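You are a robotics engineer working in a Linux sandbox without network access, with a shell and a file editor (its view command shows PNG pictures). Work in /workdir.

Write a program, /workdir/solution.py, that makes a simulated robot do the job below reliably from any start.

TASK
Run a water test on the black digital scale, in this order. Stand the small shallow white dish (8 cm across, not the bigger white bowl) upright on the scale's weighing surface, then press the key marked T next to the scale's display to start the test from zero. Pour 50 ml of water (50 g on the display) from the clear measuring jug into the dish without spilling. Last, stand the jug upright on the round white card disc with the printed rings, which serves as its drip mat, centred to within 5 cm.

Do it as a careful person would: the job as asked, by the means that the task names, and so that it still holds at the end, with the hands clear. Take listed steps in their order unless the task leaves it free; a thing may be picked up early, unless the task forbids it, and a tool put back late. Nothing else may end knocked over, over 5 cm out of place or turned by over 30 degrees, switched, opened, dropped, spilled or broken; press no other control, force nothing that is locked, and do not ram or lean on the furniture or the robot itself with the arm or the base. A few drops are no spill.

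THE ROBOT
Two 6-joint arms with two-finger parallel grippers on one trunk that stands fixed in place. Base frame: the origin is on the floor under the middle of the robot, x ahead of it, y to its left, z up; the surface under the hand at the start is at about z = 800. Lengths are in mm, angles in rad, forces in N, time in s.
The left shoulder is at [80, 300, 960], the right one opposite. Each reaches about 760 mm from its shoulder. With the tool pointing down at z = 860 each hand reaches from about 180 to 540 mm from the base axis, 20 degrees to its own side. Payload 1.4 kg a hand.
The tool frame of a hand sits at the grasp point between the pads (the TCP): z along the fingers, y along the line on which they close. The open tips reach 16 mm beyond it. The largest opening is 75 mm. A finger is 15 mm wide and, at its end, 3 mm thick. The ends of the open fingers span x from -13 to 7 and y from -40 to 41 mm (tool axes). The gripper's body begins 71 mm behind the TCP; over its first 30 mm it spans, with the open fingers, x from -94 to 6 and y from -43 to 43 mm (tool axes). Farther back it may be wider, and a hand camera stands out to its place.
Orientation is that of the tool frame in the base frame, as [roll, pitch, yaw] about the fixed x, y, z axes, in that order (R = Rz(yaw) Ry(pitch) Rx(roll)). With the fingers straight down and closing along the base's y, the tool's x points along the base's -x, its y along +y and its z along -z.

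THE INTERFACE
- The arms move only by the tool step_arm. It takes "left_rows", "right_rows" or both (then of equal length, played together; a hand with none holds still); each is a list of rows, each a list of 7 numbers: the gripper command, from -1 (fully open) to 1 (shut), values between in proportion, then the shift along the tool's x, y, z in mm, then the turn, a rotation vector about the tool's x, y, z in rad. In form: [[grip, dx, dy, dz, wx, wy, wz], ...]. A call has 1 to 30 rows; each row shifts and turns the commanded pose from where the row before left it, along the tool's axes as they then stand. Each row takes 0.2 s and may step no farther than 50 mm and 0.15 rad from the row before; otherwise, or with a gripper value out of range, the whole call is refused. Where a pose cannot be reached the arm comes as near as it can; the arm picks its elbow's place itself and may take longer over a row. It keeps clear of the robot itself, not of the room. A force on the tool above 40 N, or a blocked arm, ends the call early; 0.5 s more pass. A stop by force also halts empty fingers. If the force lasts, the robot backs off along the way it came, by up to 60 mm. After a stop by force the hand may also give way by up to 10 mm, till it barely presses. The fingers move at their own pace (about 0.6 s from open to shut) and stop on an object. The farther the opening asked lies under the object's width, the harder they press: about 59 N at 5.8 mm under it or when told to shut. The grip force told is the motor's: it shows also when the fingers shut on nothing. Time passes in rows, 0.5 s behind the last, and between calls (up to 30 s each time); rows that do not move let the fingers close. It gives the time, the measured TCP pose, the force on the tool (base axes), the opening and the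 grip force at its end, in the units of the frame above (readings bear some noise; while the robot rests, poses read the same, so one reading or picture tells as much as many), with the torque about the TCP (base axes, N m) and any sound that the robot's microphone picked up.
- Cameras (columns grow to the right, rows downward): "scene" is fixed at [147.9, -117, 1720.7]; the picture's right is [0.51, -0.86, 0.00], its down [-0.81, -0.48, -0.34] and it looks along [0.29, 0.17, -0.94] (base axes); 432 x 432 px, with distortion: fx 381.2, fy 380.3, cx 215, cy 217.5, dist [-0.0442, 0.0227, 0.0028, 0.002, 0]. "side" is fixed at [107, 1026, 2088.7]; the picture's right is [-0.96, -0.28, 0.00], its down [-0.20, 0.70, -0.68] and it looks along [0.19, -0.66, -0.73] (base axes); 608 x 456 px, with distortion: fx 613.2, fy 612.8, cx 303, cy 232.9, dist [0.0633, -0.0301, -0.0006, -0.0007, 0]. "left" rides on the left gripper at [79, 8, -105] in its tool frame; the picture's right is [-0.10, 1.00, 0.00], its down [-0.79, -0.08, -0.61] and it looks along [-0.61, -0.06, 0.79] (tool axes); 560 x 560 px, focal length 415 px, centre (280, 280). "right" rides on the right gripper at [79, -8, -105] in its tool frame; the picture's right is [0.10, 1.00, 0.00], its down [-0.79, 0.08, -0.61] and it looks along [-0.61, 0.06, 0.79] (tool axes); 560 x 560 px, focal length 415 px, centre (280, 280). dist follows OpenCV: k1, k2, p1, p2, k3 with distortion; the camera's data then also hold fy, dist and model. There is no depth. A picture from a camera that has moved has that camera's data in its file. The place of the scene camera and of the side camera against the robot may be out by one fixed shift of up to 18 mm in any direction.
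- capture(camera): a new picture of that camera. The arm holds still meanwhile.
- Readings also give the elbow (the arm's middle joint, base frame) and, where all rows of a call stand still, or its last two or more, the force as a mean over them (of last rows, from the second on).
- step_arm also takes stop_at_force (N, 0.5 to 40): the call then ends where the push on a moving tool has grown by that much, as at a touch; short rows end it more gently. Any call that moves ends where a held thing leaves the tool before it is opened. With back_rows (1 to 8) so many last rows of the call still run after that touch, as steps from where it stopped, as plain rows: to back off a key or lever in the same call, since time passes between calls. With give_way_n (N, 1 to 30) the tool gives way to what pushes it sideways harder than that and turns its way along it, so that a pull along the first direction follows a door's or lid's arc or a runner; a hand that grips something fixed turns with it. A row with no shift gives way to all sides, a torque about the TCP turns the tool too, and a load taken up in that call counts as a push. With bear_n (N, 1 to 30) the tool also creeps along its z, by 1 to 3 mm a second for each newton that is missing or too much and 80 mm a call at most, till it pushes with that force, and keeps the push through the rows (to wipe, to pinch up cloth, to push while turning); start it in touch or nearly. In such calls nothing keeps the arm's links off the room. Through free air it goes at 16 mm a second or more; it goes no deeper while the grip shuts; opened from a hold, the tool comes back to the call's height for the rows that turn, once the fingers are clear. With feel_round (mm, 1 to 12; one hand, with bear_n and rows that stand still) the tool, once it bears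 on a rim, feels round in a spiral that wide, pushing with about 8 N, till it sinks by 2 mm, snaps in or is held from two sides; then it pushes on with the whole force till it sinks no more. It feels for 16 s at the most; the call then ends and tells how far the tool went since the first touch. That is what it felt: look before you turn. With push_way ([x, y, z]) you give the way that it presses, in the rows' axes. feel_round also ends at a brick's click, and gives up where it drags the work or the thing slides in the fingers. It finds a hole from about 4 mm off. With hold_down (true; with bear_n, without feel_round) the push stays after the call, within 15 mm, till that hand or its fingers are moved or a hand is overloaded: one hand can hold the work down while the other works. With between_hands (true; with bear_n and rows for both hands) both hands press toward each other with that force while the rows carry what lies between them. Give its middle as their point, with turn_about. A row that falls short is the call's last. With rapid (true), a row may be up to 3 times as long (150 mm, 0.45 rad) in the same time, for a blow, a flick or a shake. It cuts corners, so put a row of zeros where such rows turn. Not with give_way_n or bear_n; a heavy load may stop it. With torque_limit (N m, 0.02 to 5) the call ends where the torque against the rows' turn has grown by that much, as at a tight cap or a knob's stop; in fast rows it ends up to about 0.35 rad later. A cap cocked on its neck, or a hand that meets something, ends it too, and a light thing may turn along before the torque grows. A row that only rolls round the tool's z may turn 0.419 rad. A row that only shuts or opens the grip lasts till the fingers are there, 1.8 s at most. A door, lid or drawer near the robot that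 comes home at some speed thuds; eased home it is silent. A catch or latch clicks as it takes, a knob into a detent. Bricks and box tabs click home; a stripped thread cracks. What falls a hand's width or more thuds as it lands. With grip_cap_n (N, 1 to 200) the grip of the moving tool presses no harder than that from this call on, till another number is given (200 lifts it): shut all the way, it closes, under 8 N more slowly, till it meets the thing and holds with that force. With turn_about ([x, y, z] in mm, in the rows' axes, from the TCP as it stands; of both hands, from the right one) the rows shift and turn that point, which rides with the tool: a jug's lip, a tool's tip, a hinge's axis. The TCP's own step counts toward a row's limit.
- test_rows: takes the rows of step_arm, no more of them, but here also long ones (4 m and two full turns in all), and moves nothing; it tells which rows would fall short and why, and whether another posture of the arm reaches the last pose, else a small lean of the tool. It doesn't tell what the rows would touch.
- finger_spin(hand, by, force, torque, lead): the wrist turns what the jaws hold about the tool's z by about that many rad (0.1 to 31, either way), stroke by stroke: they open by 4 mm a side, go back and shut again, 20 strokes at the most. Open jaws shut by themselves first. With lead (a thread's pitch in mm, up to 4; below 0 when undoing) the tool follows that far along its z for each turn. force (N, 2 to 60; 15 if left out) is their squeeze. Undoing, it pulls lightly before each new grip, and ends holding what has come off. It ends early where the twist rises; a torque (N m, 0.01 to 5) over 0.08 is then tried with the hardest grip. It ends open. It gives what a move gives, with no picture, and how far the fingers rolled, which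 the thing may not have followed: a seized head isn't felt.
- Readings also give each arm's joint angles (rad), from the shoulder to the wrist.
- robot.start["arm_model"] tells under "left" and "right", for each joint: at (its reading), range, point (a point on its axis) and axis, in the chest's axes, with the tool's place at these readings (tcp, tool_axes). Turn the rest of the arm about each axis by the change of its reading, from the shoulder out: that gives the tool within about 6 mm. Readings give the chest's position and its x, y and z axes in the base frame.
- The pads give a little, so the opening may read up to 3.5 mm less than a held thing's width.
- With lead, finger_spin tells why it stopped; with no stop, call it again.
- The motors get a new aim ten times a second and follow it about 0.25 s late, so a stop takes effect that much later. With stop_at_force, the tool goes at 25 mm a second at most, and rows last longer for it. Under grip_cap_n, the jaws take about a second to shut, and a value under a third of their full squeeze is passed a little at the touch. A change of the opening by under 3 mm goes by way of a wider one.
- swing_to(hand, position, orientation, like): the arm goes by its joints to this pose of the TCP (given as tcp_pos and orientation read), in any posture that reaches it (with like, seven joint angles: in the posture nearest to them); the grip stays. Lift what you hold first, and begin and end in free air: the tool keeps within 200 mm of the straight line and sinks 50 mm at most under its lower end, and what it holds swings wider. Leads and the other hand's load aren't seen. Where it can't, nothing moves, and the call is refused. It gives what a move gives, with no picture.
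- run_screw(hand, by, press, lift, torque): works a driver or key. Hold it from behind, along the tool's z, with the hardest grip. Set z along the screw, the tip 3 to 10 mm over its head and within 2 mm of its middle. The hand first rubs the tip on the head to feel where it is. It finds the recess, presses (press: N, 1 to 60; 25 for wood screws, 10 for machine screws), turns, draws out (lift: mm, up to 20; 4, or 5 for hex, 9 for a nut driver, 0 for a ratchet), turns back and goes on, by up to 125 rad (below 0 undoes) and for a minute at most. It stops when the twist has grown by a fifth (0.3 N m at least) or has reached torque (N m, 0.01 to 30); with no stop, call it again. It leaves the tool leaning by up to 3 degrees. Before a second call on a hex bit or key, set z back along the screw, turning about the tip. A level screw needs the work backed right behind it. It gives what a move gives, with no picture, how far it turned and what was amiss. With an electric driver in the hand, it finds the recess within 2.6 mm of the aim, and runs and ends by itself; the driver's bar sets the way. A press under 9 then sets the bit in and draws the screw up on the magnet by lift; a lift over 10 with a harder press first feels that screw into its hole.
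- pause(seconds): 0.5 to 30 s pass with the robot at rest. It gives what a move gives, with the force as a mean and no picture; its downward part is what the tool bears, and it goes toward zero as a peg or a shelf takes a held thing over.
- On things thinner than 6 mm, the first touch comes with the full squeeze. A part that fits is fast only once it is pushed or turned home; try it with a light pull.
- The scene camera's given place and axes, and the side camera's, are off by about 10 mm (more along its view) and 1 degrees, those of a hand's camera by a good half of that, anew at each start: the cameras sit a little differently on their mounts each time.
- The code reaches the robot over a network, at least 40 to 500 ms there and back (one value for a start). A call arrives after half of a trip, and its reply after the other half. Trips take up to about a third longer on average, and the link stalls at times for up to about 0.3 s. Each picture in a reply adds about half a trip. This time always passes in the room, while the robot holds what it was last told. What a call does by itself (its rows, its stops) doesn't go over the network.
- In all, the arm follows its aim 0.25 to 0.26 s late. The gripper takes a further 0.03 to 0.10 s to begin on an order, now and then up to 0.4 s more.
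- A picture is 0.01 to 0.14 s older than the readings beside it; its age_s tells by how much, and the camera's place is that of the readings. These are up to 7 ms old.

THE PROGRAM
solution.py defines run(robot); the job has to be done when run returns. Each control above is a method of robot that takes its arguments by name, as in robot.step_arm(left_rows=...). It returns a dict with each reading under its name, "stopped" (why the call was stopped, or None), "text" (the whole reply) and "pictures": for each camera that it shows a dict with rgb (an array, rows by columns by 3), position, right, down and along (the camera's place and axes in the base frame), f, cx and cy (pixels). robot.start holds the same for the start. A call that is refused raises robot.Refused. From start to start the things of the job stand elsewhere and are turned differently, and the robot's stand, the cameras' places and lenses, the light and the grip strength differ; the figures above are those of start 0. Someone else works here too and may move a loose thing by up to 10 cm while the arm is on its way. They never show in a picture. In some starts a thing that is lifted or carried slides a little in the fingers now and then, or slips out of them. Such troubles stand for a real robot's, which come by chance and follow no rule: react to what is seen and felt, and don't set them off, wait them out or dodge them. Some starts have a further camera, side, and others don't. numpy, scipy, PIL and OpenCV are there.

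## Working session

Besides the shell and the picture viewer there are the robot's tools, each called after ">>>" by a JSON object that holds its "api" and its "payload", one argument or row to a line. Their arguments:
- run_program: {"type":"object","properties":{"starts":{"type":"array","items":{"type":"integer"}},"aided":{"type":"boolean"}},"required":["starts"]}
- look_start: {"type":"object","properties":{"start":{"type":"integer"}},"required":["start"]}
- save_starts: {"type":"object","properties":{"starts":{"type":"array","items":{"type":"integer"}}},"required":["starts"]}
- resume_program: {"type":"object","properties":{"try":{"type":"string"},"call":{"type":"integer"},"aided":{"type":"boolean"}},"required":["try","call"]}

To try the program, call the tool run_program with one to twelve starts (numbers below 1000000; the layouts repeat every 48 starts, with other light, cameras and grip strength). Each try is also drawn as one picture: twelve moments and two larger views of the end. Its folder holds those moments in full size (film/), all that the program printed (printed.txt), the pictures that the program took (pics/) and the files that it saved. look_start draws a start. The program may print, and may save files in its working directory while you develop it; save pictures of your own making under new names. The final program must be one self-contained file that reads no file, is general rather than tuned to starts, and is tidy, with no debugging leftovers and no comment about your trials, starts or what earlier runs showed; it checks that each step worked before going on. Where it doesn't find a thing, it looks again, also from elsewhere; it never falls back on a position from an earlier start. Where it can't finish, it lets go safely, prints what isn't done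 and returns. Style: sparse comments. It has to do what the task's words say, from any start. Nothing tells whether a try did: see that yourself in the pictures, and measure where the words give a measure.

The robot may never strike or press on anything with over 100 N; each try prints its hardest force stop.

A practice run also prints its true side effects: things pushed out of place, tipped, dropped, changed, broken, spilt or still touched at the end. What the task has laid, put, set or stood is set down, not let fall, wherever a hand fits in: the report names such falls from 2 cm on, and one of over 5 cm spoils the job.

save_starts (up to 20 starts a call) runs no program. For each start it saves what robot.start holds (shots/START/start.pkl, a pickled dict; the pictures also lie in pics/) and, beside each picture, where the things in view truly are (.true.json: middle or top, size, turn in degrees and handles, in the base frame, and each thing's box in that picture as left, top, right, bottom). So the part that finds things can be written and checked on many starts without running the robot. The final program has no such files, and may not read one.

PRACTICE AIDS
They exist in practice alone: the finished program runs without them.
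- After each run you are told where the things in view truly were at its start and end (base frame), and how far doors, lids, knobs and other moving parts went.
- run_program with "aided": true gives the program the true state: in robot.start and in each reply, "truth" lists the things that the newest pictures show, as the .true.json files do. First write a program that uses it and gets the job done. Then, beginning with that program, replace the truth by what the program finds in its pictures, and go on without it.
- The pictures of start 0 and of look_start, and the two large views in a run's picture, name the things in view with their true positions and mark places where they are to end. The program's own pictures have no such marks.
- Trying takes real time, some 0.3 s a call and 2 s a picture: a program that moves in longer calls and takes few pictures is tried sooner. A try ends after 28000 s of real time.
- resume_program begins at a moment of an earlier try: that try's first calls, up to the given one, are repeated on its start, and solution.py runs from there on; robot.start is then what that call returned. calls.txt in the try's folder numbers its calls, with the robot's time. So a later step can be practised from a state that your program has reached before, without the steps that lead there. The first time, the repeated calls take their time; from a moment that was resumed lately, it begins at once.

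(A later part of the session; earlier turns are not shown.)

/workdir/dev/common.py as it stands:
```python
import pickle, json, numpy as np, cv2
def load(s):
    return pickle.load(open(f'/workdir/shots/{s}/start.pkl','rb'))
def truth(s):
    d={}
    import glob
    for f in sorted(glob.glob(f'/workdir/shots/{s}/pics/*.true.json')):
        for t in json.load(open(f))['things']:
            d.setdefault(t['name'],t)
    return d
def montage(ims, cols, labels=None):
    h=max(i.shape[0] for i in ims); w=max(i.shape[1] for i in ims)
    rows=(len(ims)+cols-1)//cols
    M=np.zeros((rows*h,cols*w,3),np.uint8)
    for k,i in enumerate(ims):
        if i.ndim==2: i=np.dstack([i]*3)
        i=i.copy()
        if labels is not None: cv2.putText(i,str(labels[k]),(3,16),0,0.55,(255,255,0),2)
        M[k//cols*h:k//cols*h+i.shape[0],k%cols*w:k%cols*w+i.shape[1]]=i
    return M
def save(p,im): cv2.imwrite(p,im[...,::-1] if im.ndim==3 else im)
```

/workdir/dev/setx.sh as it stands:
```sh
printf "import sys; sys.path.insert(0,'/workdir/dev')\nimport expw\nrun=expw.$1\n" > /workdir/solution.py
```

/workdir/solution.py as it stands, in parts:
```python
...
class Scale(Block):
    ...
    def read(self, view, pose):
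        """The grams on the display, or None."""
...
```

>>> {"api": "resume_program", "payload": {
  "try": "061_start902",
  "call": 163
}}

```text
start 902: the program ran to its end; ended at 287 s after 9 calls; force stops 0; side effects: jug tipped; jug is still touched; picture: runs/088_start902/film.png
truly, at the start (base frame, mm): dip dish middle [527.0, 301.0, 815.0], turned 173.0 degrees; kitchen scale pan top [658.0, 90.0, 818.0], turned -90.0 degrees; kitchen scale tare button middle [554.0, 35.0, 819.0], slid to -0.0 (shut 0.0, open 2.0); measuring jug middle [521.0, -178.0, 872.0], turned 56.0 degrees; braiding disc middle [723.0, -172.0, 801.0], turned 89.0 degrees; spray bottle middle [405.0, 575.0, 935.0], turned -180.0 degrees; spray bottle trigger middle [442.0, 575.0, 1025.0], turned to -0.0 degrees (shut 0.0, open 20.0); sponge middle [515.0, 575.0, 816.0]; steel bench block middle [645.0, -520.0, 810.0], turned -85.0 degrees; silver bangle middle [645.0, 480.0, 804.0], turned -90.0 degrees; gift box lid middle [645.0, 305.0, 824.0], turned -86.0 degrees
truly, at the end (base frame, mm): dip dish middle [646.0, 87.0, 833.0], turned 131.0 degrees; kitchen scale pan top [658.0, 90.0, 818.0], turned -90.0 degrees; kitchen scale tare button middle [554.0, 35.0, 819.0], slid to -0.0 (shut 0.0, open 2.0); measuring jug middle [616.0, -6.0, 968.0], turned -108.0 degrees; braiding disc middle [723.0, -172.0, 801.0], turned 89.0 degrees; kitchen scale middle [640.0, 90.0, 809.0], turned -90.0 degrees; crimp bead packet middle [795.0, -96.0, 802.0], turned -90.0 degrees; crimp tube packet middle [803.0, -18.0, 804.0], turned -90.0 degrees; drop earring middle [820.0, -70.0, 806.0], turned -90.0 degrees; gift box lid middle [645.0, 305.0, 824.0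], turned -86.0 degrees; toggle bar middle [831.0, -101.0, 802.0], turned -90.0 degrees; eye pin bag middle [818.0, -158.0, 801.0], turned -90.0 degrees; gift box middle [645.0, 305.0, 815.0], turned -86.0 degrees; head pin bag middle [831.0, 55.0, 803.0], turned -90.0 degrees; crystal bead earring middle [848.0, -51.0, 802.0], turned -90.0 degrees; dark bracelet last link middle [845.0, -117.0, 802.0], turned to -0.0 degrees (shut 0.0, open 100.0)
truly, parts that move: kitchen scale tare button slides from 0 (shut) to 2 (open) mm: -0 at the start, -0 to -0 on the way, -0 at the end; spray bottle trigger turns from 0 (shut) to 20 (open) degrees: -0 at the start, -0 to -0 on the way, -0 at the end; dark bracelet last link turns from 0 (shut) to 100 (open) degrees: -0 at the start, -0 to -0 on the way, -0 at the end; eye pin bag zip turns from 0 (shut) to 80 (open) degrees: -0 at the start, -0 to -0 on the way, -0 at the end
```

```bash
cd /workdir && sh dev/setx.sh 'rate(14,1,0)'
```

```text
(no output)
```

>>> {"api": "resume_program", "payload": {
  "try": "061_start902",
  "call": 163
}}

```text
start 902: the program ran to its end; ended at 281 s after 7 calls; force stops 0; side effects: jug tipped; jug is still touched; picture: runs/089_start902/film.png
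truly, at the start (base frame, mm): dip dish middle [527.0, 301.0, 815.0], turned 173.0 degrees; kitchen scale pan top [658.0, 90.0, 818.0], turned -90.0 degrees; kitchen scale tare button middle [554.0, 35.0, 819.0], slid to -0.0 (shut 0.0, open 2.0); measuring jug middle [521.0, -178.0, 872.0], turned 56.0 degrees; braiding disc middle [723.0, -172.0, 801.0], turned 89.0 degrees; spray bottle middle [405.0, 575.0, 935.0], turned -180.0 degrees; spray bottle trigger middle [442.0, 575.0, 1025.0], turned to -0.0 degrees (shut 0.0, open 20.0); sponge middle [515.0, 575.0, 816.0]; steel bench block middle [645.0, -520.0, 810.0], turned -85.0 degrees; silver bangle middle [645.0, 480.0, 804.0], turned -90.0 degrees; gift box lid middle [645.0, 305.0, 824.0], turned -86.0 degrees
truly, at the end (base frame, mm): dip dish middle [646.0, 87.0, 833.0], turned 131.0 degrees; kitchen scale pan top [658.0, 90.0, 818.0], turned -90.0 degrees; kitchen scale tare button middle [554.0, 35.0, 819.0], slid to -0.0 (shut 0.0, open 2.0); measuring jug middle [616.0, -7.0, 964.0], turned -108.0 degrees; braiding disc middle [723.0, -172.0, 801.0], turned 89.0 degrees; kitchen scale middle [640.0, 90.0, 809.0], turned -90.0 degrees; crimp bead packet middle [795.0, -96.0, 802.0], turned -90.0 degrees; crimp tube packet middle [803.0, -18.0, 804.0], turned -90.0 degrees; drop earring middle [820.0, -70.0, 806.0], turned -90.0 degrees; gift box lid middle [645.0, 305.0, 824.0], turned -86.0 degrees; toggle bar middle [831.0, -101.0, 802.0], turned -90.0 degrees; eye pin bag middle [818.0, -158.0, 801.0], turned -90.0 degrees; head pin bag middle [831.0, 55.0, 803.0], turned -90.0 degrees; crystal bead earring middle [848.0, -51.0, 802.0], turned -90.0 degrees; gift box middle [645.0, 305.0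, 815.0], turned -86.0 degrees; dark bracelet last link middle [845.0, -117.0, 802.0], turned to -0.0 degrees (shut 0.0, open 100.0)
truly, parts that move: kitchen scale tare button slides from 0 (shut) to 2 (open) mm: -0 at the start, -0 to -0 on the way, -0 at the end; spray bottle trigger turns from 0 (shut) to 20 (open) degrees: -0 at the start, -0 to -0 on the way, -0 at the end; dark bracelet last link turns from 0 (shut) to 100 (open) degrees: -0 at the start, -0 to -0 on the way, -0 at the end; eye pin bag zip turns from 0 (shut) to 80 (open) degrees: -0 at the start, -0 to -0 on the way, -0 at the end
```

```bash
cd /workdir && cp dev/good_076.py solution.py; cat > dev/xl.py <<'E'
import sys,glob; sys.path.insert(0,'/workdir/dev')
from common import *
ims=[];L=[]
for k in range(int(sys.argv[1]),int(sys.argv[2])+1):
    d=glob.glob(f'/workdir/runs/{k:03d}_*')[0];f=sorted(glob.glob(d+'/pics/*left.png'))[-1]
    ims.append((255*(cv2.imread(f)[:270,70:400,::-1]/255.)**.65).astype(np.uint8));L.append(open(d+'/solution.py').read().split('expw.')[-1].strip())
save('/tmp/m.png',montage(ims,4,L))
E
python3 dev/xl.py 87 89
```

```text
(no output)
```

View /tmp/m.png

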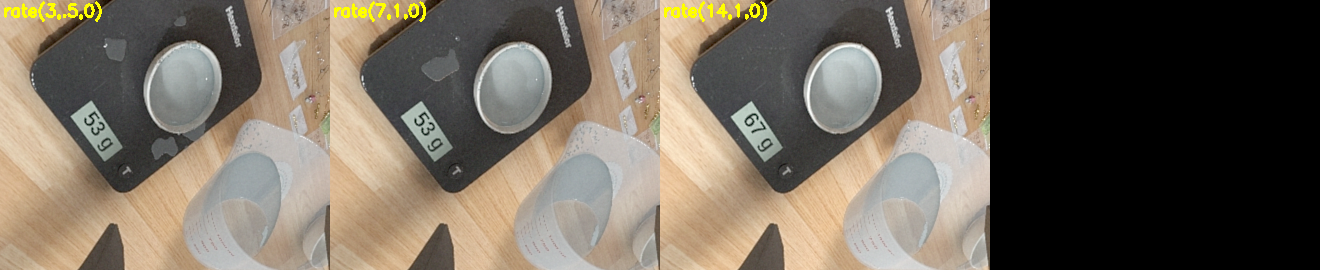

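```bash
cd /workdir && cmp solution.py dev/good_076.py && echo same && wc -l solution.py && ls runs | tail -5
```

```text
same
1576 solution.py
085_start8730
086_start902
087_start902
088_start902
089_start902
```

```bash
cd /workdir && grep -n "def \|^class " solution.py | head -150
```

```text
19:class Failure(Exception):
25:def shift(x=0.0, y=0.0, z=0.0):
32:def turn(axis, degrees):
41:def twist(step):
48:def rotvec(pose):
52:def origin(pose):
56:def heading(vector):
60:def facing(pose):
64:def tilt_of(pose):
68:def wrap(degrees):
72:def apply(pose, points):
79:def pointing(azimuth, down, roll=0.0):
84:def between(a, b, share):
90:def straight(stations, pace, degrees=4.0):
99:def bowed(a, b, bow, pace, degrees=4.0):
108:def prism(beside, above):
113:def grid(*axes):
117:def circle(radius, z, degrees=np.arange(0, 360, 10)):
143:def chain(shoulder, joints):
152:def forward(shoulder, joints):
156:def solve(shoulder, pose):
176:def gravity_torque(frames, weights):
185:def hand_parts(gap):
193:def trunk_distance(points):
199:def camera_pose(position, right, down, along):
205:def nominal_mount(hand):
211:def true_geometry(hand, errors):
217:class Arm:
222:    def __init__(self, robot, hand):
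233:    def reading(self):
239:    def gap(self):
243:    def joints(self):
247:    def pose(self):
250:    def solve(self, pose):
253:    def room(self, pose):
256:    def adopt(self, errors):
261:    def forearm(self, poses):
264:    def spheres(self, poses, opening=None):
272:    def skeleton(self, poses):
278:    def command(self, pose, weight):
290:    def sag(self, poses, thing, grip):
296:    def follow(self, poses, weights=None, **options):
316:    def recover(self, shares):
325:    def hold(self, rows=2, **options):
328:    def set_opening(self, opening, rows=4, **options):
332:    def line(self, *targets, pace=25.0, **options):
335:    def sweep(self, *stations):
344:    def correct(self):
347:    def settle(self, tolerance=1.5, tries=4):
354:    def look(self, rest=2):
360:    def raised(self, pose, height):
373:def sample(image, pixels):
381:def sheet(pose, half_x, half_y, step):
387:def finger_mask(mount, gap, project, shape):
396:class View:
399:    def __init__(self, picture, arm=None):
412:    def camera(self):
417:    def lens(self, local):
427:    def project(self, points):
430:    def colours(self, points):
435:    def slope(self, mix, blur):
444:def wooden(colours):
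449:def bare_wood(view, points):
462:def fingertip_pixels(views):
476:class Calibration:
482:    def __init__(self, arms, views):
491:    def add(self, view):
518:    def fit(self):
524:        def geometries(values):
527:        def misses(values):
538:        def residuals(values, weight):
575:def polyline(points, inside):
581:def ring(radius, z, sign=1, count=36):
585:def rectangle(x, half_x, half_y, z, sign, counts):
595:def flanks(low, high, radii, eye, count, widen=1.0):
613:class Thing:
619:    def __init__(self):
622:    def edges(self, eye, detailed):
625:    def outline(self, local):
628:    def distance(self, points):
632:    def hull(self):
636:    def bottom(self, pose):
639:    def evidence(self, view, poses, blur_mm, detailed):
652:    def score(self, views, poses, blur_mm, detailed=True):
663:    def refine(self, views, pose, moves, stages=((4, 4), (2, 2), (1, 1), (1, 0.3))):
674:    def fit(self, views, pose, pivot, spread):
685:    def slides(self, size):
689:    def orient(self, views, pose):
692:    def doubt(self, views, pose):
695:    def search(self, views, centre, reach, resting):
710:class Hub(Thing):
716:    def edges(self, eye, detailed):
720:class Dish(Thing):
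727:    def edges(self, eye, detailed):
730:    def doubt(self, views, pose):
734:class Disc(Thing):
738:    def edges(self, eye, detailed):
741:    def glimpse(self, view):
755:class Block(Thing):
758:    def outline(self, local):
762:class Box(Block):
769:    def edges(self, eye, detailed):
773:class Scale(Block):
782:    def edges(self, eye, detailed):
785:    def hull(self):
788:    def read(self, view, pose):
802:class Jug(Thing):
812:    def edges(self, eye, detailed):
826:    def outline(self, local):
830:    def hull(self):
833:    def slides(self, size):
837:    def orient(self, views, pose):
846:class Bench:
853:    def __init__(self, things):
858:    def map(self, views):
876:    def vacant(self, thing, x, y, yaw):
883:    def distance(self, points, skip=()):
903:def best(scores, what):
909:def merit(room, clearance, least=5.0):
914:class Worker:
917:    def __init__(self, robot):
924:    def other(self, arm):
927:    def nearest(self, thing):
930:    def apart(self, arm, points):
935:    def clearance(self, arm, poses, skip=(), opening=None):
940:    def route(self, arm, goal):
955:    def travel(self, arm, goal):
958:    def travel_to_best(self, arm, goals, rating, what):
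966:    def park(self, arm):
971:    def resting(self, thing, x, y, yaw):
983:    def survey(self, calibrate=False):
1004:    def find(self, thing, views, overview):
1015:    def viewpoints(self, arm, points, distance, skip):
1036:    def inspect(self, arm, thing, count):
1050:    def spot(self, thing, views, reach=128):
1057:    def locate(self, arm, thing, count=1):
1074:    def confirm(self, arm, thing, expected, tolerance):
1081:    def approach(self, grip):
1088:    def rate_grip(self, arm, thing, poses, grips):
1093:    def grasp(self, arm, thing, grip, watcher):
1123:    def check_grip(self, arm):
1127:    def measure_grip(self, arm, view):
1134:    def waypoint(self, thing, pose):
1143:    def lowest_way(self, arm, ends):
1160:    def carry(self, arm, goal, land=False):
1176:    def set_down(self, arm, spot):
1180:    def release(self, arm):
1203:def draining_time(head, grams):
1208:def likely_head(guess, readings, period):
1218:class Job(Worker):
```

```bash
cd /workdir && sed -n 1195,1576p solution.py
```

```text
TARGET = 50  # g
HANDLE_GRIPS = {hand: shift(Jug.HANDLE, 3 * side, 84) @ pointing(-90 * side, 14) for hand, side in SIDE.items()}
TILTS = np.array([0, 15, 30, 42, 52, 62])
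GRAMS_A_DEGREE = 20
STEPS = {"prepare": "finding the things", "place_dish": "standing the dish on the scale", "tare": "pressing T",
         "pour": "pouring 50 g", "stand_jug": "standing the jug on its mat", "review": "the final check"}


def draining_time(head, grams):
    """Seconds till so many grams have run out. `head` grams stand above the lip, which acts as a weir."""
    return 63 * (max(head - grams, 0.01) ** -0.5 - max(head, 1) ** -0.5) if grams > 0 else 0.0


def likely_head(guess, readings, period):
    """Corrects a guess of the head by the flow, the more so the longer the readings span."""
    if len(readings) < 2:
        return guess
    times = period * np.arange(len(readings))
    rate, spread = max(np.polyfit(times, readings, 1)[0], 0), len(times) * np.var(times)
    measured = 10 * rate ** (2 / 3) - (readings[-1] - readings[0]) / 2
    return guess + (measured - guess) * spread / (spread + 0.1)


class Job(Worker):
    def __init__(self, robot):
        super().__init__(robot)
        self.display = self.watcher = self.pourer = self.dish_goal = None
        self.grams, self.dry_tilt, self.cycles, self.poor_eyes = 0, 40, [], []
        self.steps = list(STEPS)

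    def draw_out(self, arm):
        """Leaves the start pose. Out to the left stand tall things: the hand slides in past them, or if it
        starts beyond them, steps aside and rises over their tops."""
        start, height = arm.aim, 1040
        x, y, z = origin(start)
        if arm is self.left and arm.joints[0] > 5:
            if norm((origin(start) - arm.shoulder)[:2]) > 400:
                start, height = shift(y=30) @ start, 1130
            else:
                start = shift(max(260 - x, 0), arm.shoulder[Y] - y) @ start
        arm.line(*[arm.raised(start, level) for level in np.linspace(z, height, 8)])
        arm.follow(arm.sweep(arm.aim, forward(arm.shoulder, PARK)))

    def prepare(self):
        for arm in self.arms.values():
            self.draw_out(arm)
        for thing in self.survey(calibrate=True):
            self.locate(self.nearest(thing), thing, 3)
            self.park(self.nearest(thing))

    # dish

    def pouring_pose(self, centre, azimuth, beyond, tilt):
        """The jug as low as is safe. From 40 degrees of tilt on, its lip is `beyond` the dish's centre."""
        back = 55 * max(1 - tilt / 40, 0) - beyond
        pose = shift(*centre) @ turn(Z, azimuth + 180) @ shift(back) @ turn(Y, -tilt) @ shift(*-Jug.LIP)
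        belly = apply(pose, Jug.BELLY)
        off_scale = np.maximum(self.scale.outline(apply(inv(self.scale.pose), belly)), 0)
        off_dish = np.maximum(self.dish.outline(belly - centre), 0)
        floor = centre[Z] + np.maximum(np.maximum(14 - off_scale, Dish.height + 17 - off_dish), 0)
        return shift(z=np.max(floor - belly[..., Z], -1)) @ pose

    def plan_pour(self, arm, centre):
        """The best way to pour into a dish at `centre`, and its rating. A thin stream bends back under the lip."""
        across, short = grid(np.arange(30, 61, 2.5), range(0, 21, 4))
        azimuth, grip = heading(centre - arm.shoulder) - SIDE[arm.hand] * across, HANDLE_GRIPS[arm.hand]
        tools = np.stack([self.pouring_pose(centre, azimuth, 14 - short, tilt) @ grip for tilt in TILTS[2:]])
        strain = np.maximum(arm.sag(tools[1], self.jug, grip) - SAFE_SAG, 0)
        rating = 1.5 * np.minimum(arm.room(tools).min(0), 7) - short / 2 - strain + across / 30
        choice = np.argmax(rating)
        return (centre, azimuth[choice], 14 - short[choice]), rating[choice]

    def plan_dish(self):
        """The arm that is to pour, and a place as near the pan's middle as it can pour."""
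        spots = apply(self.scale.pose @ shift(*Scale.PAN), grid(*[range(-18, 19, 6)] * 2, [0]).T)
        middle = apply(self.scale.pose, Scale.PAN)

        def rating(plan):
            arm, spot = plan
            return self.plan_pour(arm, spot)[1] - norm(spot - middle) / 5 + 12 * (arm is self.nearest(self.disc))

        return max(itertools.product(self.arms.values(), spots), key=rating)

    def dish_in_place(self, tolerance):
        """Near the pan's middle, and within the pouring arm's reach while that is needed."""
        dish = origin(self.dish.pose)
        if not self.pourer or norm(dish - apply(self.scale.pose, Scale.PAN)) > tolerance:
            return False
        here, there = (self.plan_pour(self.pourer, place)[1] for place in (dish, self.dish_goal))
        return self.grams > 0 or norm(dish - self.dish_goal) < 15 or here > there - 1

    def dish_landing(self):
        """Dish pose at its goal, leaning back on its foot no more than the arm's reach demands."""
        arm, spot = self.left, self.dish_goal
        yaw, lean = grid(range(-15, 16, 15), range(0, 33, 2))
        poses = shift(*spot) @ turn(Z, heading(spot - arm.shoulder) + yaw)
        poses = poses @ shift(-Dish.foot) @ turn(Y, -lean) @ shift(Dish.foot)
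        return poses[np.argmax(10 * np.minimum(arm.room(shift(z=22) @ poses @ arm.grip), 2) - lean - np.abs(yaw) / 15)]

    def place_dish(self):
        arm = self.left
        self.park(self.right)
        for _ in range(3):
            self.locate(arm, self.dish)
            if self.dish_in_place(35):
                self.dish_goal = origin(self.dish.pose)
                return
            dish = origin(self.dish.pose)
            down, yaw = grid(range(Dish.WALL, 45, -6), range(-60, 61, 15))
            grips = shift(-38, 0, 25) @ pointing(0, down, 90)
            poses = self.dish.pose @ turn(Z, heading(dish - arm.shoulder) + yaw - facing(self.dish.pose))
            choice = best(self.rate_grip(arm, self.dish, poses, grips) + down / 2 - np.abs(yaw) / 20, "take the dish")
            self.dish.pose = poses[choice]
            self.pourer, self.dish_goal = self.plan_dish()
            self.grasp(arm, self.dish, grips[choice], arm)
            arm.grip = grips[0]  # the pads turn the dish until its wall lies flat between them
            self.carry(arm, shift(z=18) @ self.dish_landing())
            arm.settle(2, 2)
            self.measure_grip(arm, arm.look())
            self.set_down(arm, self.dish_landing())
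        raise Failure("the dish does not stay on the pan")

    # display

    def watch(self, arm, *others):
        """Points a hand's camera at the display, the dish and any other points; checks that both have stayed."""
        self.watcher, arm.opening = arm, FULL_GAP
        window = apply(self.scale.pose, Scale.WINDOW[::4, 0])
        points = np.vstack([window, apply(self.dish.pose, Dish.RIM[::8, 0]), *others])
        poses, rating = self.viewpoints(arm, points, 330 if others else 260, self.things)
        eyes = origin(poses @ arm.mount)
        sight = eyes - window.mean(0)
        rating += np.minimum(sight[:, Z] / norm(sight, axis=1) ** 2 * 4000, 10)
        for eye in self.poor_eyes:
            rating -= 2 * (norm(eyes - eye, axis=1) < 60)
        pixels = arm.view.lens(apply(inv(poses @ arm.mount), window))
        rating[np.any((pixels < 20) | (pixels > [540, 200]), (1, 2))] -= 20
        self.travel_to_best(arm, poses, rating, "watch the display")
        view = arm.look()
        self.display, score = self.scale.search([view], origin(self.scale.pose), (16, 16), self.resting)
        if score < self.scale.least:
            self.spot(self.scale, self.inspect(arm, self.scale, 3))
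            self.back_to_dish(view, "the display is hidden or has moved")
        self.check_dish(view)

    def check_dish(self, view):
        if not self.spot(self.dish, [view], 40) or not self.dish_in_place(44):
            self.back_to_dish(view, "the dish is no longer where it was put")

    def back_to_dish(self, view, reason):
        self.poor_eyes.append(origin(view.camera))
        again = ["place_dish"] if self.grams else ["place_dish", "tare"]
        self.steps = again + [step for step in self.steps if step not in again]
        raise Failure(reason)

    def weigh(self, low=0, high=999):
        for _ in range(4):
            view = self.watcher.look(0)
            self.display = self.scale.refine([view], self.display, self.scale.slides, [(0.7, 0.3)])[0]
            grams = self.scale.read(view, self.display)
            if grams is not None and low <= grams <= high:
                return grams
        self.poor_eyes.append(origin(view.camera))
        raise Failure("the display cannot be read")

    def weigh_thrice(self):
        return sorted(self.weigh() for _ in range(3))[1]

    def tare(self):
        arm = self.left
        self.watch(arm)
        for depth in (9, 12, 15):
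            self.scale.pose = self.display
            key = apply(self.scale.pose, Scale.KEY)
            azimuth, down = grid(heading(key - arm.shoulder) + np.arange(-30, 31, 10), range(70, 35, -8))
            touches = shift(*key) @ pointing(azimuth, down) @ shift(z=-TIP)
            arm.opening = 0
            rating = merit(arm.room(shift(z=60) @ touches), self.clearance(arm, touches, [self.scale]))
            touch = touches[best(rating + down / 8, "reach the T key")]
            self.travel(arm, shift(z=60) @ touch)
            arm.line(shift(z=9) @ touch, pace=12)
            arm.settle()
            for height in range(3, -depth - 1, -3):
                arm.line(shift(z=height) @ touch)
                if "click" in arm.reply["text"]:
                    break
            arm.line(shift(z=60) @ touch, pace=15)
            self.watch(arm)
            if self.weigh_thrice() == 0:
                return
        raise Failure("the display does not go to zero")

    # jug

    def resting_places(self, arm):
        """Jug poses on free wood from which an arm can take the handle, with their ratings."""
        side, grip = SIDE[arm.hand], HANDLE_GRIPS[arm.hand]
        x, y, yaw = grid(range(400, 681, 20), range(60, 421, 20), range(50, 111, 15))
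        spots = shift(x, y * side, TABLE)
        spots = spots @ turn(Z, heading(origin(spots) - arm.shoulder) + yaw * side)
        spots = spots[(x > self.bench.front + 75) & (arm.room(spots @ grip) > 2)]
        gaps = self.bench.distance(apply(spots, self.jug.hull() * [1, 1, 0]), [self.jug]).min(1)
        spots, gaps = spots[gaps > 10], gaps[gaps > 10]
        detour = norm(origin(spots) - origin(self.scale.pose), axis=1)
        return spots, self.rate_grip(arm, self.jug, spots, grip) + np.minimum(gaps, 30) / 5 - detour / 60

    def shift_jug(self, arm, spots, rating):
        """Carries the jug by its rim to the best of the spots, or turns it part of the way."""
        start = self.jug.pose
        rating = rating - norm(origin(spots) - origin(start), axis=1) / 40
        spots, rating = (values[np.argsort(-rating)[:80]] for values in (spots, rating))
        around, side, down = grid([*range(45, 140, 15), *range(-135, -40, 15)], (90, -90), (80, 70, 60, 50))
        grips = turn(Z, around) @ shift(Jug.radius - 2, 0, 128) @ pointing(side, down)
        taking = self.rate_grip(arm, self.jug, start, grips) + down / 10 - 10 * (down < 60)
        grips, taking = grips[taking > -np.inf], taking[taking > -np.inf]
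        best(taking, "take the jug by its rim")
        yaw = facing(start)
        for share in (1, 0.6, 0.3):
            turns = np.add.outer([0, 360, -360], wrap(facing(spots) - yaw)).ravel() * share
            goals = shift(*np.tile(origin(spots), (3, 1)).T) @ turn(Z, yaw + turns)
            total = np.tile(rating, 3)[:, None] + taking - np.abs(turns)[:, None] / 40
            for part in np.linspace(0, 1, 7):
                way = shift(*(origin(start) + (origin(goals) - origin(start)) * part + [0, 0, 25]).T)
                total[arm.room((way @ turn(Z, yaw + turns * part))[:, None] @ grips) < 3] = -np.inf
            total[np.abs(turns) > 178] = -np.inf
            order = np.argsort(-total, axis=None)[:300]
            goal, grip = np.unravel_index(order, total.shape)
            total = total[goal, grip] + self.rate_grip(arm, self.jug, goals[goal], grips[grip])
            if total.max() > -np.inf:
                break
        choice = best(total, "move the jug")
        self.grasp(arm, self.jug, grips[grip[choice]], self.other(arm))
        self.set_down(arm, goals[goal[choice]])

    def take_jug(self, arm):
        """Takes the jug by its handle, first standing it where that can be done."""
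        self.withdraw()
        grip, places = HANDLE_GRIPS[arm.hand], self.resting_places(arm)
        for _ in range(5):
            nearest = self.nearest(self.jug)
            self.park(self.other(nearest))
            self.locate(nearest, self.jug, 2)
            if nearest is arm and self.rate_grip(arm, self.jug, self.jug.pose, grip) > 9:
                return self.grasp(arm, self.jug, grip, self.other(arm))
            self.shift_jug(nearest, *places)
        raise Failure("the jug's handle stays out of reach")

    def pour(self):
        arm, watcher = self.pourer, self.other(self.pourer)

        def tip(*tilts):
            arm.follow([self.pouring_pose(*way, tilt) @ arm.grip for tilt in tilts])

        self.take_jug(arm)
        way = self.plan_pour(arm, origin(self.dish.pose))[0]
        poses = [self.pouring_pose(*way, tilt) for tilt in TILTS]
        arm.planned = list(np.array([*straight([self.jug.pose, poses[0]], 60, 20), *poses]) @ arm.grip)
        self.watch(watcher, apply(poses[3], self.jug.hull()[12::2]))
        arm.planned = []
        self.carry(arm, shift(z=10) @ self.pouring_pose(*way, 33))
        self.check_dish(watcher.look(0))
        self.measure_grip(arm, watcher.view)
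        way = self.plan_pour(arm, origin(self.dish.pose))[0]
        arm.line(self.pouring_pose(*way, 39) @ arm.grip, pace=4)
        arm.settle(2, 2)
        self.confirm(watcher, self.dish, self.dish.pose, 8)
        self.measure_grip(arm, watcher.view)
        try:
            self.grams = self.weigh(0, self.grams + 60)
            for _ in range(3):
                if self.grams < TARGET - 2:
                    self.dose(tip)
                    arm.hold(8)
                    self.grams = self.weigh_thrice()
        finally:
            if arm.weight == self.jug.weight:
                tip(*np.linspace(self.dry_tilt - 3, 36, 5))

    def dose(self, tip):
        """Keeps a steady stream going, since a trickle scatters, and tips the jug back in time."""
        arm, tilt, start = self.pourer, self.dry_tilt, self.grams
        pace = 1.0 if start < 25 else 0.5
        tip(tilt - 2, tilt - 1, tilt)
        while self.grams < start + 2:
            tilt, clock = tilt + pace, arm.reply["clock"]
            if tilt > TILTS[-1] + 4:
                raise Failure("no water reaches the dish")
            tip(tilt)
            self.cycles.append(arm.reply["clock"] - clock)
            self.grams = self.weigh(start - 2, start + 40)
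        period = max(0.6 * (np.median(self.cycles) - 0.7), 0.1)  # s from picture to picture
        lag, needed = 0.7 + period, 1 + int(np.ceil(0.8 / period))
        drained, readings = self.grams + 22 * pace, [self.grams]  # what this tilt would pour in the end
        for _ in range(300):
            self.dry_tilt, missing = tilt - 3, TARGET - self.grams
            head = likely_head(drained - self.grams, readings, period)
            wait = draining_time(head, missing) - lag
            if wait < period:
                return tip(*[tilt] * round(max(wait, 0) / 0.2), tilt - 3, tilt - 6)
            wanted = min(missing + 24, 50)
            while wanted > missing + 8 and draining_time(wanted + 12, missing) < lag + 1 + max(period, 0.5):
                wanted -= 1
            if len(readings) >= needed and head < wanted - 7 and tilt < TILTS[-1] + 4:
                tilt += (wanted - head) / GRAMS_A_DEGREE
                tip(tilt)
                drained, readings = self.grams + wanted, []
            self.grams = self.weigh(self.grams - 2, self.grams + 40)
            readings = readings[2 - 2 * needed:] + [self.grams]
        raise Failure("the jug gives no more water")

    def disc_places(self, arm):
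        """Jug poses on the disc that can be reached with the handle held, with their ratings."""
        disc, grip = origin(self.disc.pose), HANDLE_GRIPS[arm.hand]
        off, yaw = grid((0, -7, 7, -14, 14, -21, 21, -30), SIDE[arm.hand] * np.arange(40, 151, 10))
        spots = shift(*disc) @ turn(Z, heading(disc - arm.shoulder)) @ shift(off, 0, self.disc.height)
        spots = spots @ turn(Z, yaw) @ shift(-4)
        gaps = self.bench.distance(apply(spots, self.jug.hull()), [self.jug, self.disc]).min(1)
        turns = np.abs(wrap(facing(spots) - facing(self.jug.pose)))
        return spots, self.rate_grip(arm, self.jug, spots, grip) + np.minimum(gaps, 12) - np.abs(off) / 1.2 - turns / 40

    def stand_jug(self):
        arm = self.nearest(self.disc)
        if not arm.held:
            self.take_jug(arm)
        self.park(self.other(arm))
        spots, rating = self.disc_places(arm)
        self.set_down(arm, spots[best(rating, "stand the jug on the disc")])
        views = self.locate(arm, self.jug, 2)
        if not self.glimpse_disc(views) and not self.glimpse_disc(self.inspect(arm, self.jug, 4)):
            self.survey()
        if norm((apply(self.jug.pose, [(0, 0, 0), (15, 0, 0)]) - origin(self.disc.pose))[:, :2], axis=1).max() > 42:
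            raise Failure("the jug is not on the disc")

    def glimpse_disc(self, views):
        pose, score = max(map(self.disc.glimpse, views), key=lambda match: match[1])
        if score > 0.42 and norm(origin(pose) - origin(self.disc.pose)) > 25:
            self.disc.pose = pose
        return score > 0.42

    def review(self):
        self.withdraw()
        self.watch(self.left)
        self.grams = self.weigh_thrice()

    def let_go(self):
        """Sets down whatever a hand still holds and opens it."""
        for arm in self.arms.values():
            arm.planned = []
        for arm in self.arms.values():
            if not arm.held:
                continue
            if arm.gap < 1.5 or not arm.lifted:
                self.release(arm)
            else:
                self.park(self.other(arm))
                self.set_down(arm, arm.taken_from)

    def work(self):
        self.let_go()
        while self.steps:
            getattr(self, self.steps[0])()
            self.steps.pop(0)

    def withdraw(self):
        self.let_go()
        for arm in self.arms.values():
            self.park(arm)


def run(robot):
    job = Job(robot)
    for stage, tries in ((job.work, 10), (job.withdraw, 3)):
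        for _ in range(tries):
            try:
                stage()
                break
            except Exception as trouble:
                print(trouble)
    if abs(job.grams - TARGET) > 4 and "pour" not in job.steps:
        job.steps.append("pour")
    print(f"the display shows {job.grams} g")
    print("not done: " + ", ".join(STEPS[step] for step in job.steps) if job.steps else "done")
```

```bash
cd /workdir && sed -n 900,1196p solution.py
```

```text
ARMS_APART = 150.0


def best(scores, what):
    if np.max(scores, initial=-np.inf) == -np.inf:
        raise Failure("there is no room to " + what)
    return np.argmax(scores)


def merit(room, clearance, least=5.0):
    """Rates ways by their room to the joint limits and their clearance."""
    return np.where((room > 1) & (clearance > least), np.minimum(room, 10) + np.minimum(clearance, 30) / 3, -np.inf)


class Worker:
    """The skills that the job is built from."""

    def __init__(self, robot):
        self.robot = robot
        self.arms = {hand: Arm(robot, hand) for hand in SIDE}
        self.left, self.right = self.arms.values()
        self.things = self.scale, self.dish, self.disc, self.jug = Scale(), Dish(), Disc(), Jug()
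        self.bench = Bench(self.things)

    def other(self, arm):
        return self.right if arm is self.left else self.left

    def nearest(self, thing):
        return self.left if origin(thing.pose)[Y] > 0 else self.right

    def apart(self, arm, points):
        other = self.other(arm)
        taken = other.skeleton(np.array([other.aim, *other.planned])).reshape(-1, 3)
        return cKDTree(taken).query(points)[0].min(-1)

    def clearance(self, arm, poses, skip=(), opening=None):
        centres, radii = arm.spheres(poses, opening)
        gaps = np.min([self.bench.distance(centres, skip), trunk_distance(centres), centres[..., Z] - TABLE + 8], 0)
        return np.minimum((gaps - radii).min(-1), self.apart(arm, arm.skeleton(poses)) - ARMS_APART)

    def route(self, arm, goal):
        """The lowest way for the empty hand that keeps clear, and the clearance that it lacks."""
        routes = [arm.sweep(arm.aim, goal)]
        for height in (950, 1000, 1040, 1080):
            stops = [arm.raised(pose, max(height, pose[2, 3])) for pose in (arm.aim, goal)]
            routes.append(arm.sweep(arm.aim, *stops, goal))
        routes.append(arm.sweep(arm.aim, stops[0], forward(arm.shoulder, PARK), stops[1], goal))
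        ends = self.clearance(arm, np.array([arm.aim, goal]))
        lacks = []
        for route in routes:
            away = norm(origin(route)[:, None] - origin(np.array([arm.aim, goal])), axis=-1)
            needed = np.minimum((ends - 3 + 0.15 * away).min(1), 35)
            lacks.append(max(np.max(needed - self.clearance(arm, route)), 0))
        return routes[np.argmin(lacks)], min(lacks)

    def travel(self, arm, goal):
        arm.follow(self.route(arm, goal)[0])

    def travel_to_best(self, arm, goals, rating, what):
        """Goes to the goal that rates best once the way there is counted in."""
        routes = {}
        while (choice := best(rating, what)) not in routes:
            routes[choice], lack = self.route(arm, goals[choice])
            rating[choice] -= lack / 5
        arm.follow(routes[choice])

    def park(self, arm):
        arm.opening = FULL_GAP
        if np.abs(arm.solve(arm.aim) - PARK).max() > 3:
            self.travel(arm, forward(arm.shoulder, PARK))

    def resting(self, thing, x, y, yaw):
        """How a thing rests at a place: on the bench, on the scale, or leaning on the scale's edge."""
        place = shift(x, y, TABLE)
        if thing not in (self.dish, self.jug):
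            return place @ turn(Z, yaw)
        local = apply(inv(self.scale.pose), origin(place))[..., :2]
        out = local - np.clip(local, -Scale.HALF, Scale.HALF)
        gap, away = norm(out, axis=-1), turn(Z, facing(self.scale.pose) + heading(out))
        lean = np.degrees(np.arctan2(Scale.height, gap + thing.foot)) * (gap > 0) * (gap < thing.foot - 6)
        leaning = away @ shift(thing.foot) @ turn(Y, lean) @ shift(-thing.foot) @ inv(away)
        return place @ shift(z=Scale.height * (gap == 0)) @ leaning @ turn(Z, yaw)

    def survey(self, calibrate=False):
        """Looks the whole bench over with all cameras; returns the things that it has missed."""
        views, arms = [], [arm for arm in self.arms.values() if not arm.held]
        for arm in arms if not calibrate else ():
            self.park(arm)
        for arm in arms:
            side = SIDE[arm.hand]
            for x, y, z, azimuth, down, roll in SURVEY:
                pose = shift(x, y * side, z) @ pointing(azimuth * side, down, roll * side)
                if self.apart(arm, arm.skeleton(pose)) > ARMS_APART:
                    arm.follow(arm.sweep(arm.aim, pose))
                    views.append(arm.look())
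            arm.follow(arm.sweep(arm.aim, forward(arm.shoulder, PARK)))
        if calibrate:
            Calibration(self.arms, views).fit()
        overview = View(self.robot.capture(camera="scene")["pictures"]["scene"])
        held = [arm.held for arm in self.arms.values()]
        missed = [thing for thing in self.things if thing not in held and not self.find(thing, views, overview)]
        self.bench.map(views + [overview])
        return missed

    def find(self, thing, views, overview):
        hint, hint_score = thing.search([overview], *Bench.WHOLE, self.resting)
        pose, score = thing.search(views, origin(hint), (56, 56), self.resting)
        if score < thing.least:
            pose, score = thing.search(views, *Bench.WHOLE, self.resting)
        if thing.pose is None or max(score, hint_score) >= thing.least:
            thing.pose = hint if score < min(thing.least, hint_score) else pose
        for view in views:
            view.slopes.clear()
        return score >= thing.least

    def viewpoints(self, arm, points, distance, skip):
        """Free hand poses whose camera takes in the points, with their ratings."""
        target = (points.min(0) + points.max(0)) / 2
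        azimuth, down, roll, stretch, row = grid(range(-75, 76, 15), range(35, 90, 10), range(-105, 106, 35),
                                                 (0.85, 1, 1.2, 1.5, 1.9, 2.4), (0.25, 0.38))
        poses = pointing(heading(target - arm.shoulder) + azimuth, down, roll)
        rays = np.column_stack([0 * row, -row, 1 + 0 * row]) * (distance * stretch)[:, None]
        poses[:, :3, 3] = target - apply(poses @ arm.mount, rays[:, None])[:, 0]
        free = finger_mask(arm.mount, FULL_GAP, arm.view.lens, arm.view.free.shape)
        free = cv2.erode(free, np.ones((31, 31), np.uint8), borderValue=0)
        shown = sample(free, arm.view.lens(apply(inv(poses @ arm.mount), points))).mean(-1)
        keep = (arm.room(poses) > 2) & (shown > 0.6)
        poses, shown, stretch = poses[keep], shown[keep], stretch[keep]
        eyes = origin(poses @ arm.mount)
        sight = np.linspace(eyes, target, 10, axis=1)[:, 1:-2]
        hidden = np.minimum(self.bench.distance(sight, skip).min(1), self.apart(arm, sight) - 60) < 20
        elevation = np.degrees(np.arcsin((eyes - target)[:, Z] / norm(eyes - target, axis=1)))
        rating = (merit(arm.room(poses), self.clearance(arm, poses), 20) / 10 + 12 * shown - 3 * stretch - 4 * hidden
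                  - np.abs(elevation - 52) / 12 - np.abs(arm.solve(poses) - arm.joints).max(1) / 150)
        return poses, rating

    def inspect(self, arm, thing, count):
        """Pictures of a thing from `count` sides, taken from above the height of the jug."""
        points, views = apply(thing.pose, thing.hull()), []
        arm.opening = FULL_GAP
        for _ in range(count):
            poses, rating = self.viewpoints(arm, points, 270 + 0.6 * thing.height, [thing])
            lowest = np.min(arm.spheres(poses)[0][..., Z], axis=1)
            rating -= np.clip(TABLE + self.jug.height + 30 - lowest, 0, None) / 8
            for view in views:
                rating += np.minimum(norm(origin(poses @ arm.mount) - origin(view.camera), axis=1), 220) / 50
            self.travel_to_best(arm, poses, rating, "look at the " + thing.name)
            views.append(arm.look())
        return views

    def spot(self, thing, views, reach=128):
        """Updates a thing's pose if the pictures show it near where it was."""
        pose, score = thing.search(views, origin(thing.pose), (reach, reach), self.resting)
        if score >= thing.least:
            thing.pose = pose
        return score >= thing.least

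    def locate(self, arm, thing, count=1):
        """Finds a thing afresh from close by; if it is not near, anywhere on the bench."""
        surveyed = False
        for _ in range(5):
            last, views = origin(thing.pose), self.inspect(arm, thing, count)
            if self.spot(thing, views):
                if norm(origin(thing.pose) - last) < 40:
                    return views
            elif count < 3:
                count = 3
            elif surveyed:
                break
            else:
                self.survey()
                surveyed = True
        raise Failure(f"the {thing.name} cannot be found")

    def confirm(self, arm, thing, expected, tolerance):
        """Checks from where the hand is that a thing has stayed; returns its pose as seen."""
        pose, score = thing.refine([arm.look(rest=0)], expected, thing.slides)
        if score < thing.least - 0.1 or norm(origin(pose) - origin(expected)) > tolerance:
            raise Failure(f"the {thing.name} is not where it was")
        return pose

    def approach(self, grip):
        """Tool poses in the thing's frame: two places to look from, then the grip."""
        if np.all(grip[..., 2, 2] < -0.5):
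            return [grip @ shift(z=-125), grip @ shift(z=-55), grip]
        back = -np.sign(grip[Y, Z])
        return [shift(y=70 * back, z=100) @ grip @ turn(Y, 25), shift(y=45 * back) @ grip, grip]

    def rate_grip(self, arm, thing, poses, grips):
        tools = np.stack([poses @ stage for stage in (*self.approach(grips), shift(z=22) @ grips)])
        skip = [thing, self.disc] + [self.scale] * bool(np.all(poses[..., Z, 3] > TABLE + Scale.height - 2))
        return merit(arm.room(tools).min(0), self.clearance(arm, tools, skip, thing.opening).min(0))

    def grasp(self, arm, thing, grip, watcher):
        """Closes in by stages, and backs out if the watcher's camera misses the thing at any of them."""
        far, near, _ = self.approach(grip)
        arm.opening = thing.opening
        self.travel(arm, thing.pose @ far)
        if watcher is not arm:
            arm.planned = [thing.pose @ near, thing.pose @ grip]
            self.inspect(watcher, thing, 1)
            arm.planned = []
        way_back, seen = [], thing.pose
        try:
            for stage in (far, between(far, near, 0.5), near, between(near, grip, 0.5), grip):
                if way_back:
                    arm.line(thing.pose @ stage, pace=12)
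                way_back.insert(0, arm.aim)
                if watcher is not arm:
                    seen = self.confirm(watcher, thing, seen, 16 if stage is far else 12)
                elif stage is not grip:
                    thing.pose = self.confirm(arm, thing, thing.pose, 16)
        except Failure:
            arm.line(*way_back, pace=15)
            raise
        arm.settle()
        arm.held, arm.grip, arm.taken_from, arm.lifted = thing, grip, thing.pose, False
        arm.weight_at = apply(inv(grip), thing.weight_at)
        arm.set_opening(0, 7, grip_cap_n=thing.squeeze)
        self.check_grip(arm)
        if watcher is not arm:
            self.park(watcher)

    def check_grip(self, arm):
        if not 1.5 < arm.gap < 20:
            raise Failure(f"the {arm.held.name} is not in the hand")

    def measure_grip(self, arm, view):
        """Finds how the held thing truly hangs in the hand."""
        thing = arm.held
        pose, score = thing.fit([view], arm.pose @ inv(arm.grip), origin(arm.grip), np.array(thing.play))
        if score > thing.least - 0.1:
            arm.grip = inv(pose) @ arm.pose

    def waypoint(self, thing, pose):
        """How a thing hangs on its way to or from a pose: a pouring jug upright and drawn back."""
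        if thing is not self.jug or tilt_of(pose) < 27:
            return pose
        back, aside = grid(range(20, 81, 15), range(-45, 46, 15))
        options = shift(*origin(pose)[:2], thing.bottom(pose)) @ turn(Z, facing(pose)) @ shift(back, aside, -6)
        room = self.bench.distance(origin(options) * [1, 1, 0] + [0, 0, TABLE], [thing, self.disc]) - thing.foot
        return options[np.argmax(np.minimum(room, thing.berth) - np.hypot(back, aside) / 6)]

    def lowest_way(self, arm, ends):
        """The raised ends and the bow of a low way for the held thing: clear, and over bare wood if it can be."""
        thing, ways = arm.held, []
        skip = [thing, self.disc]
        for height, bow in grid(TABLE + np.array([20, 32, 44, 60, 80, 110, 175]), range(-120, 121, 30)).T:
            stops = [shift(z=max(height - thing.bottom(end), 0)) @ end for end in ends]
            poses = bowed(*stops, bow, 15)
            hull, tools = apply(poses, thing.hull()), poses @ arm.grip
            clearance = min(self.bench.distance(hull, skip).min(), self.clearance(arm, tools, [thing]).min())
            below = apply(poses, circle(thing.foot, 0)) * [1, 1, 0] + [0, 0, TABLE]
            uneven = (self.bench.distance(below, skip) < 8) | (below[..., X] < self.bench.front + 25)
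            lack, rise = max(thing.berth - clearance, 0), height - TABLE
            cost = (lack ** 2 / 4 + lack + 100 * max(1 - arm.room(tools).min(), 0)
                    + 4 * uneven.any(1).sum() + rise ** 2 / 70 + abs(bow) / 7)
            ways.append((cost, *stops, bow))
        return min(ways, key=lambda way: way[0])[1:]

    def carry(self, arm, goal, land=False):
        """Takes up the held thing's weight and brings it to a pose; in one call, if it sags much on the way."""
        thing, start = arm.held, arm.aim @ inv(arm.grip)
        first, last, bow = self.lowest_way(arm, [self.waypoint(thing, pose) for pose in (start, goal)])
        loading = np.linspace(arm.weight, thing.weight, 5 if arm.weight < thing.weight else 1)[1:]
        unloading = np.linspace(thing.weight, 0, 5 if land else 1)[1:]
        legs = (start, first, 0, 7), (first, last, bow, 13), (last, goal, 0, 7)
        for haste in np.arange(1, 2.8, 0.1):
            way = np.concatenate([bowed(*leg, pace * haste, 2.8 * haste) for *leg, pace in legs]) @ arm.grip
            if len(loading) + len(way) + len(unloading) <= ROWS or arm.sag(way, thing, arm.grip).max() < SAFE_SAG:
                break
        arm.lifted = True
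        arm.follow([arm.aim] * len(loading) + list(way) + [way[-1]] * len(unloading),
                   np.r_[loading, [thing.weight] * len(way), unloading])
        self.check_grip(arm)

    def set_down(self, arm, spot):
        self.carry(arm, shift(z=-2) @ spot, land=True)
        self.release(arm)

    def release(self, arm):
        """Opens the hand, going along with a thing that settles from a lean; lifts it off a rim and backs away."""
        thing, frame = arm.held, arm.aim @ inv(arm.grip)
        far, near, grip = self.approach(arm.grip)
        thing.pose = self.resting(thing, *origin(frame)[:2], facing(frame))
        settling = origin(thing.pose @ grip) - origin(arm.aim)
        frame = shift(*settling * (0 < settling[Z] < 15)) @ frame
        arm.held, arm.weight, arm.opening = None, 0.0, thing.opening
        arm.follow([between(arm.aim, frame @ grip, share) for share in (0, 0.3, 0.7, 1, 1)], grip_cap_n=200)
        clear = shift(z=20 * (grip[Z, Z] < -0.5)) @ frame @ between(grip, near, 0.25)
        arm.follow([*straight([arm.aim, clear, frame @ near], 10), *straight([frame @ near, frame @ far], 25)])


# ---------------------------------------------------------------- the job

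TARGET = 50  # g
HANDLE_GRIPS = {hand: shift(Jug.HANDLE, 3 * side, 84) @ pointing(-90 * side, 14) for hand, side in SIDE.items()}
```

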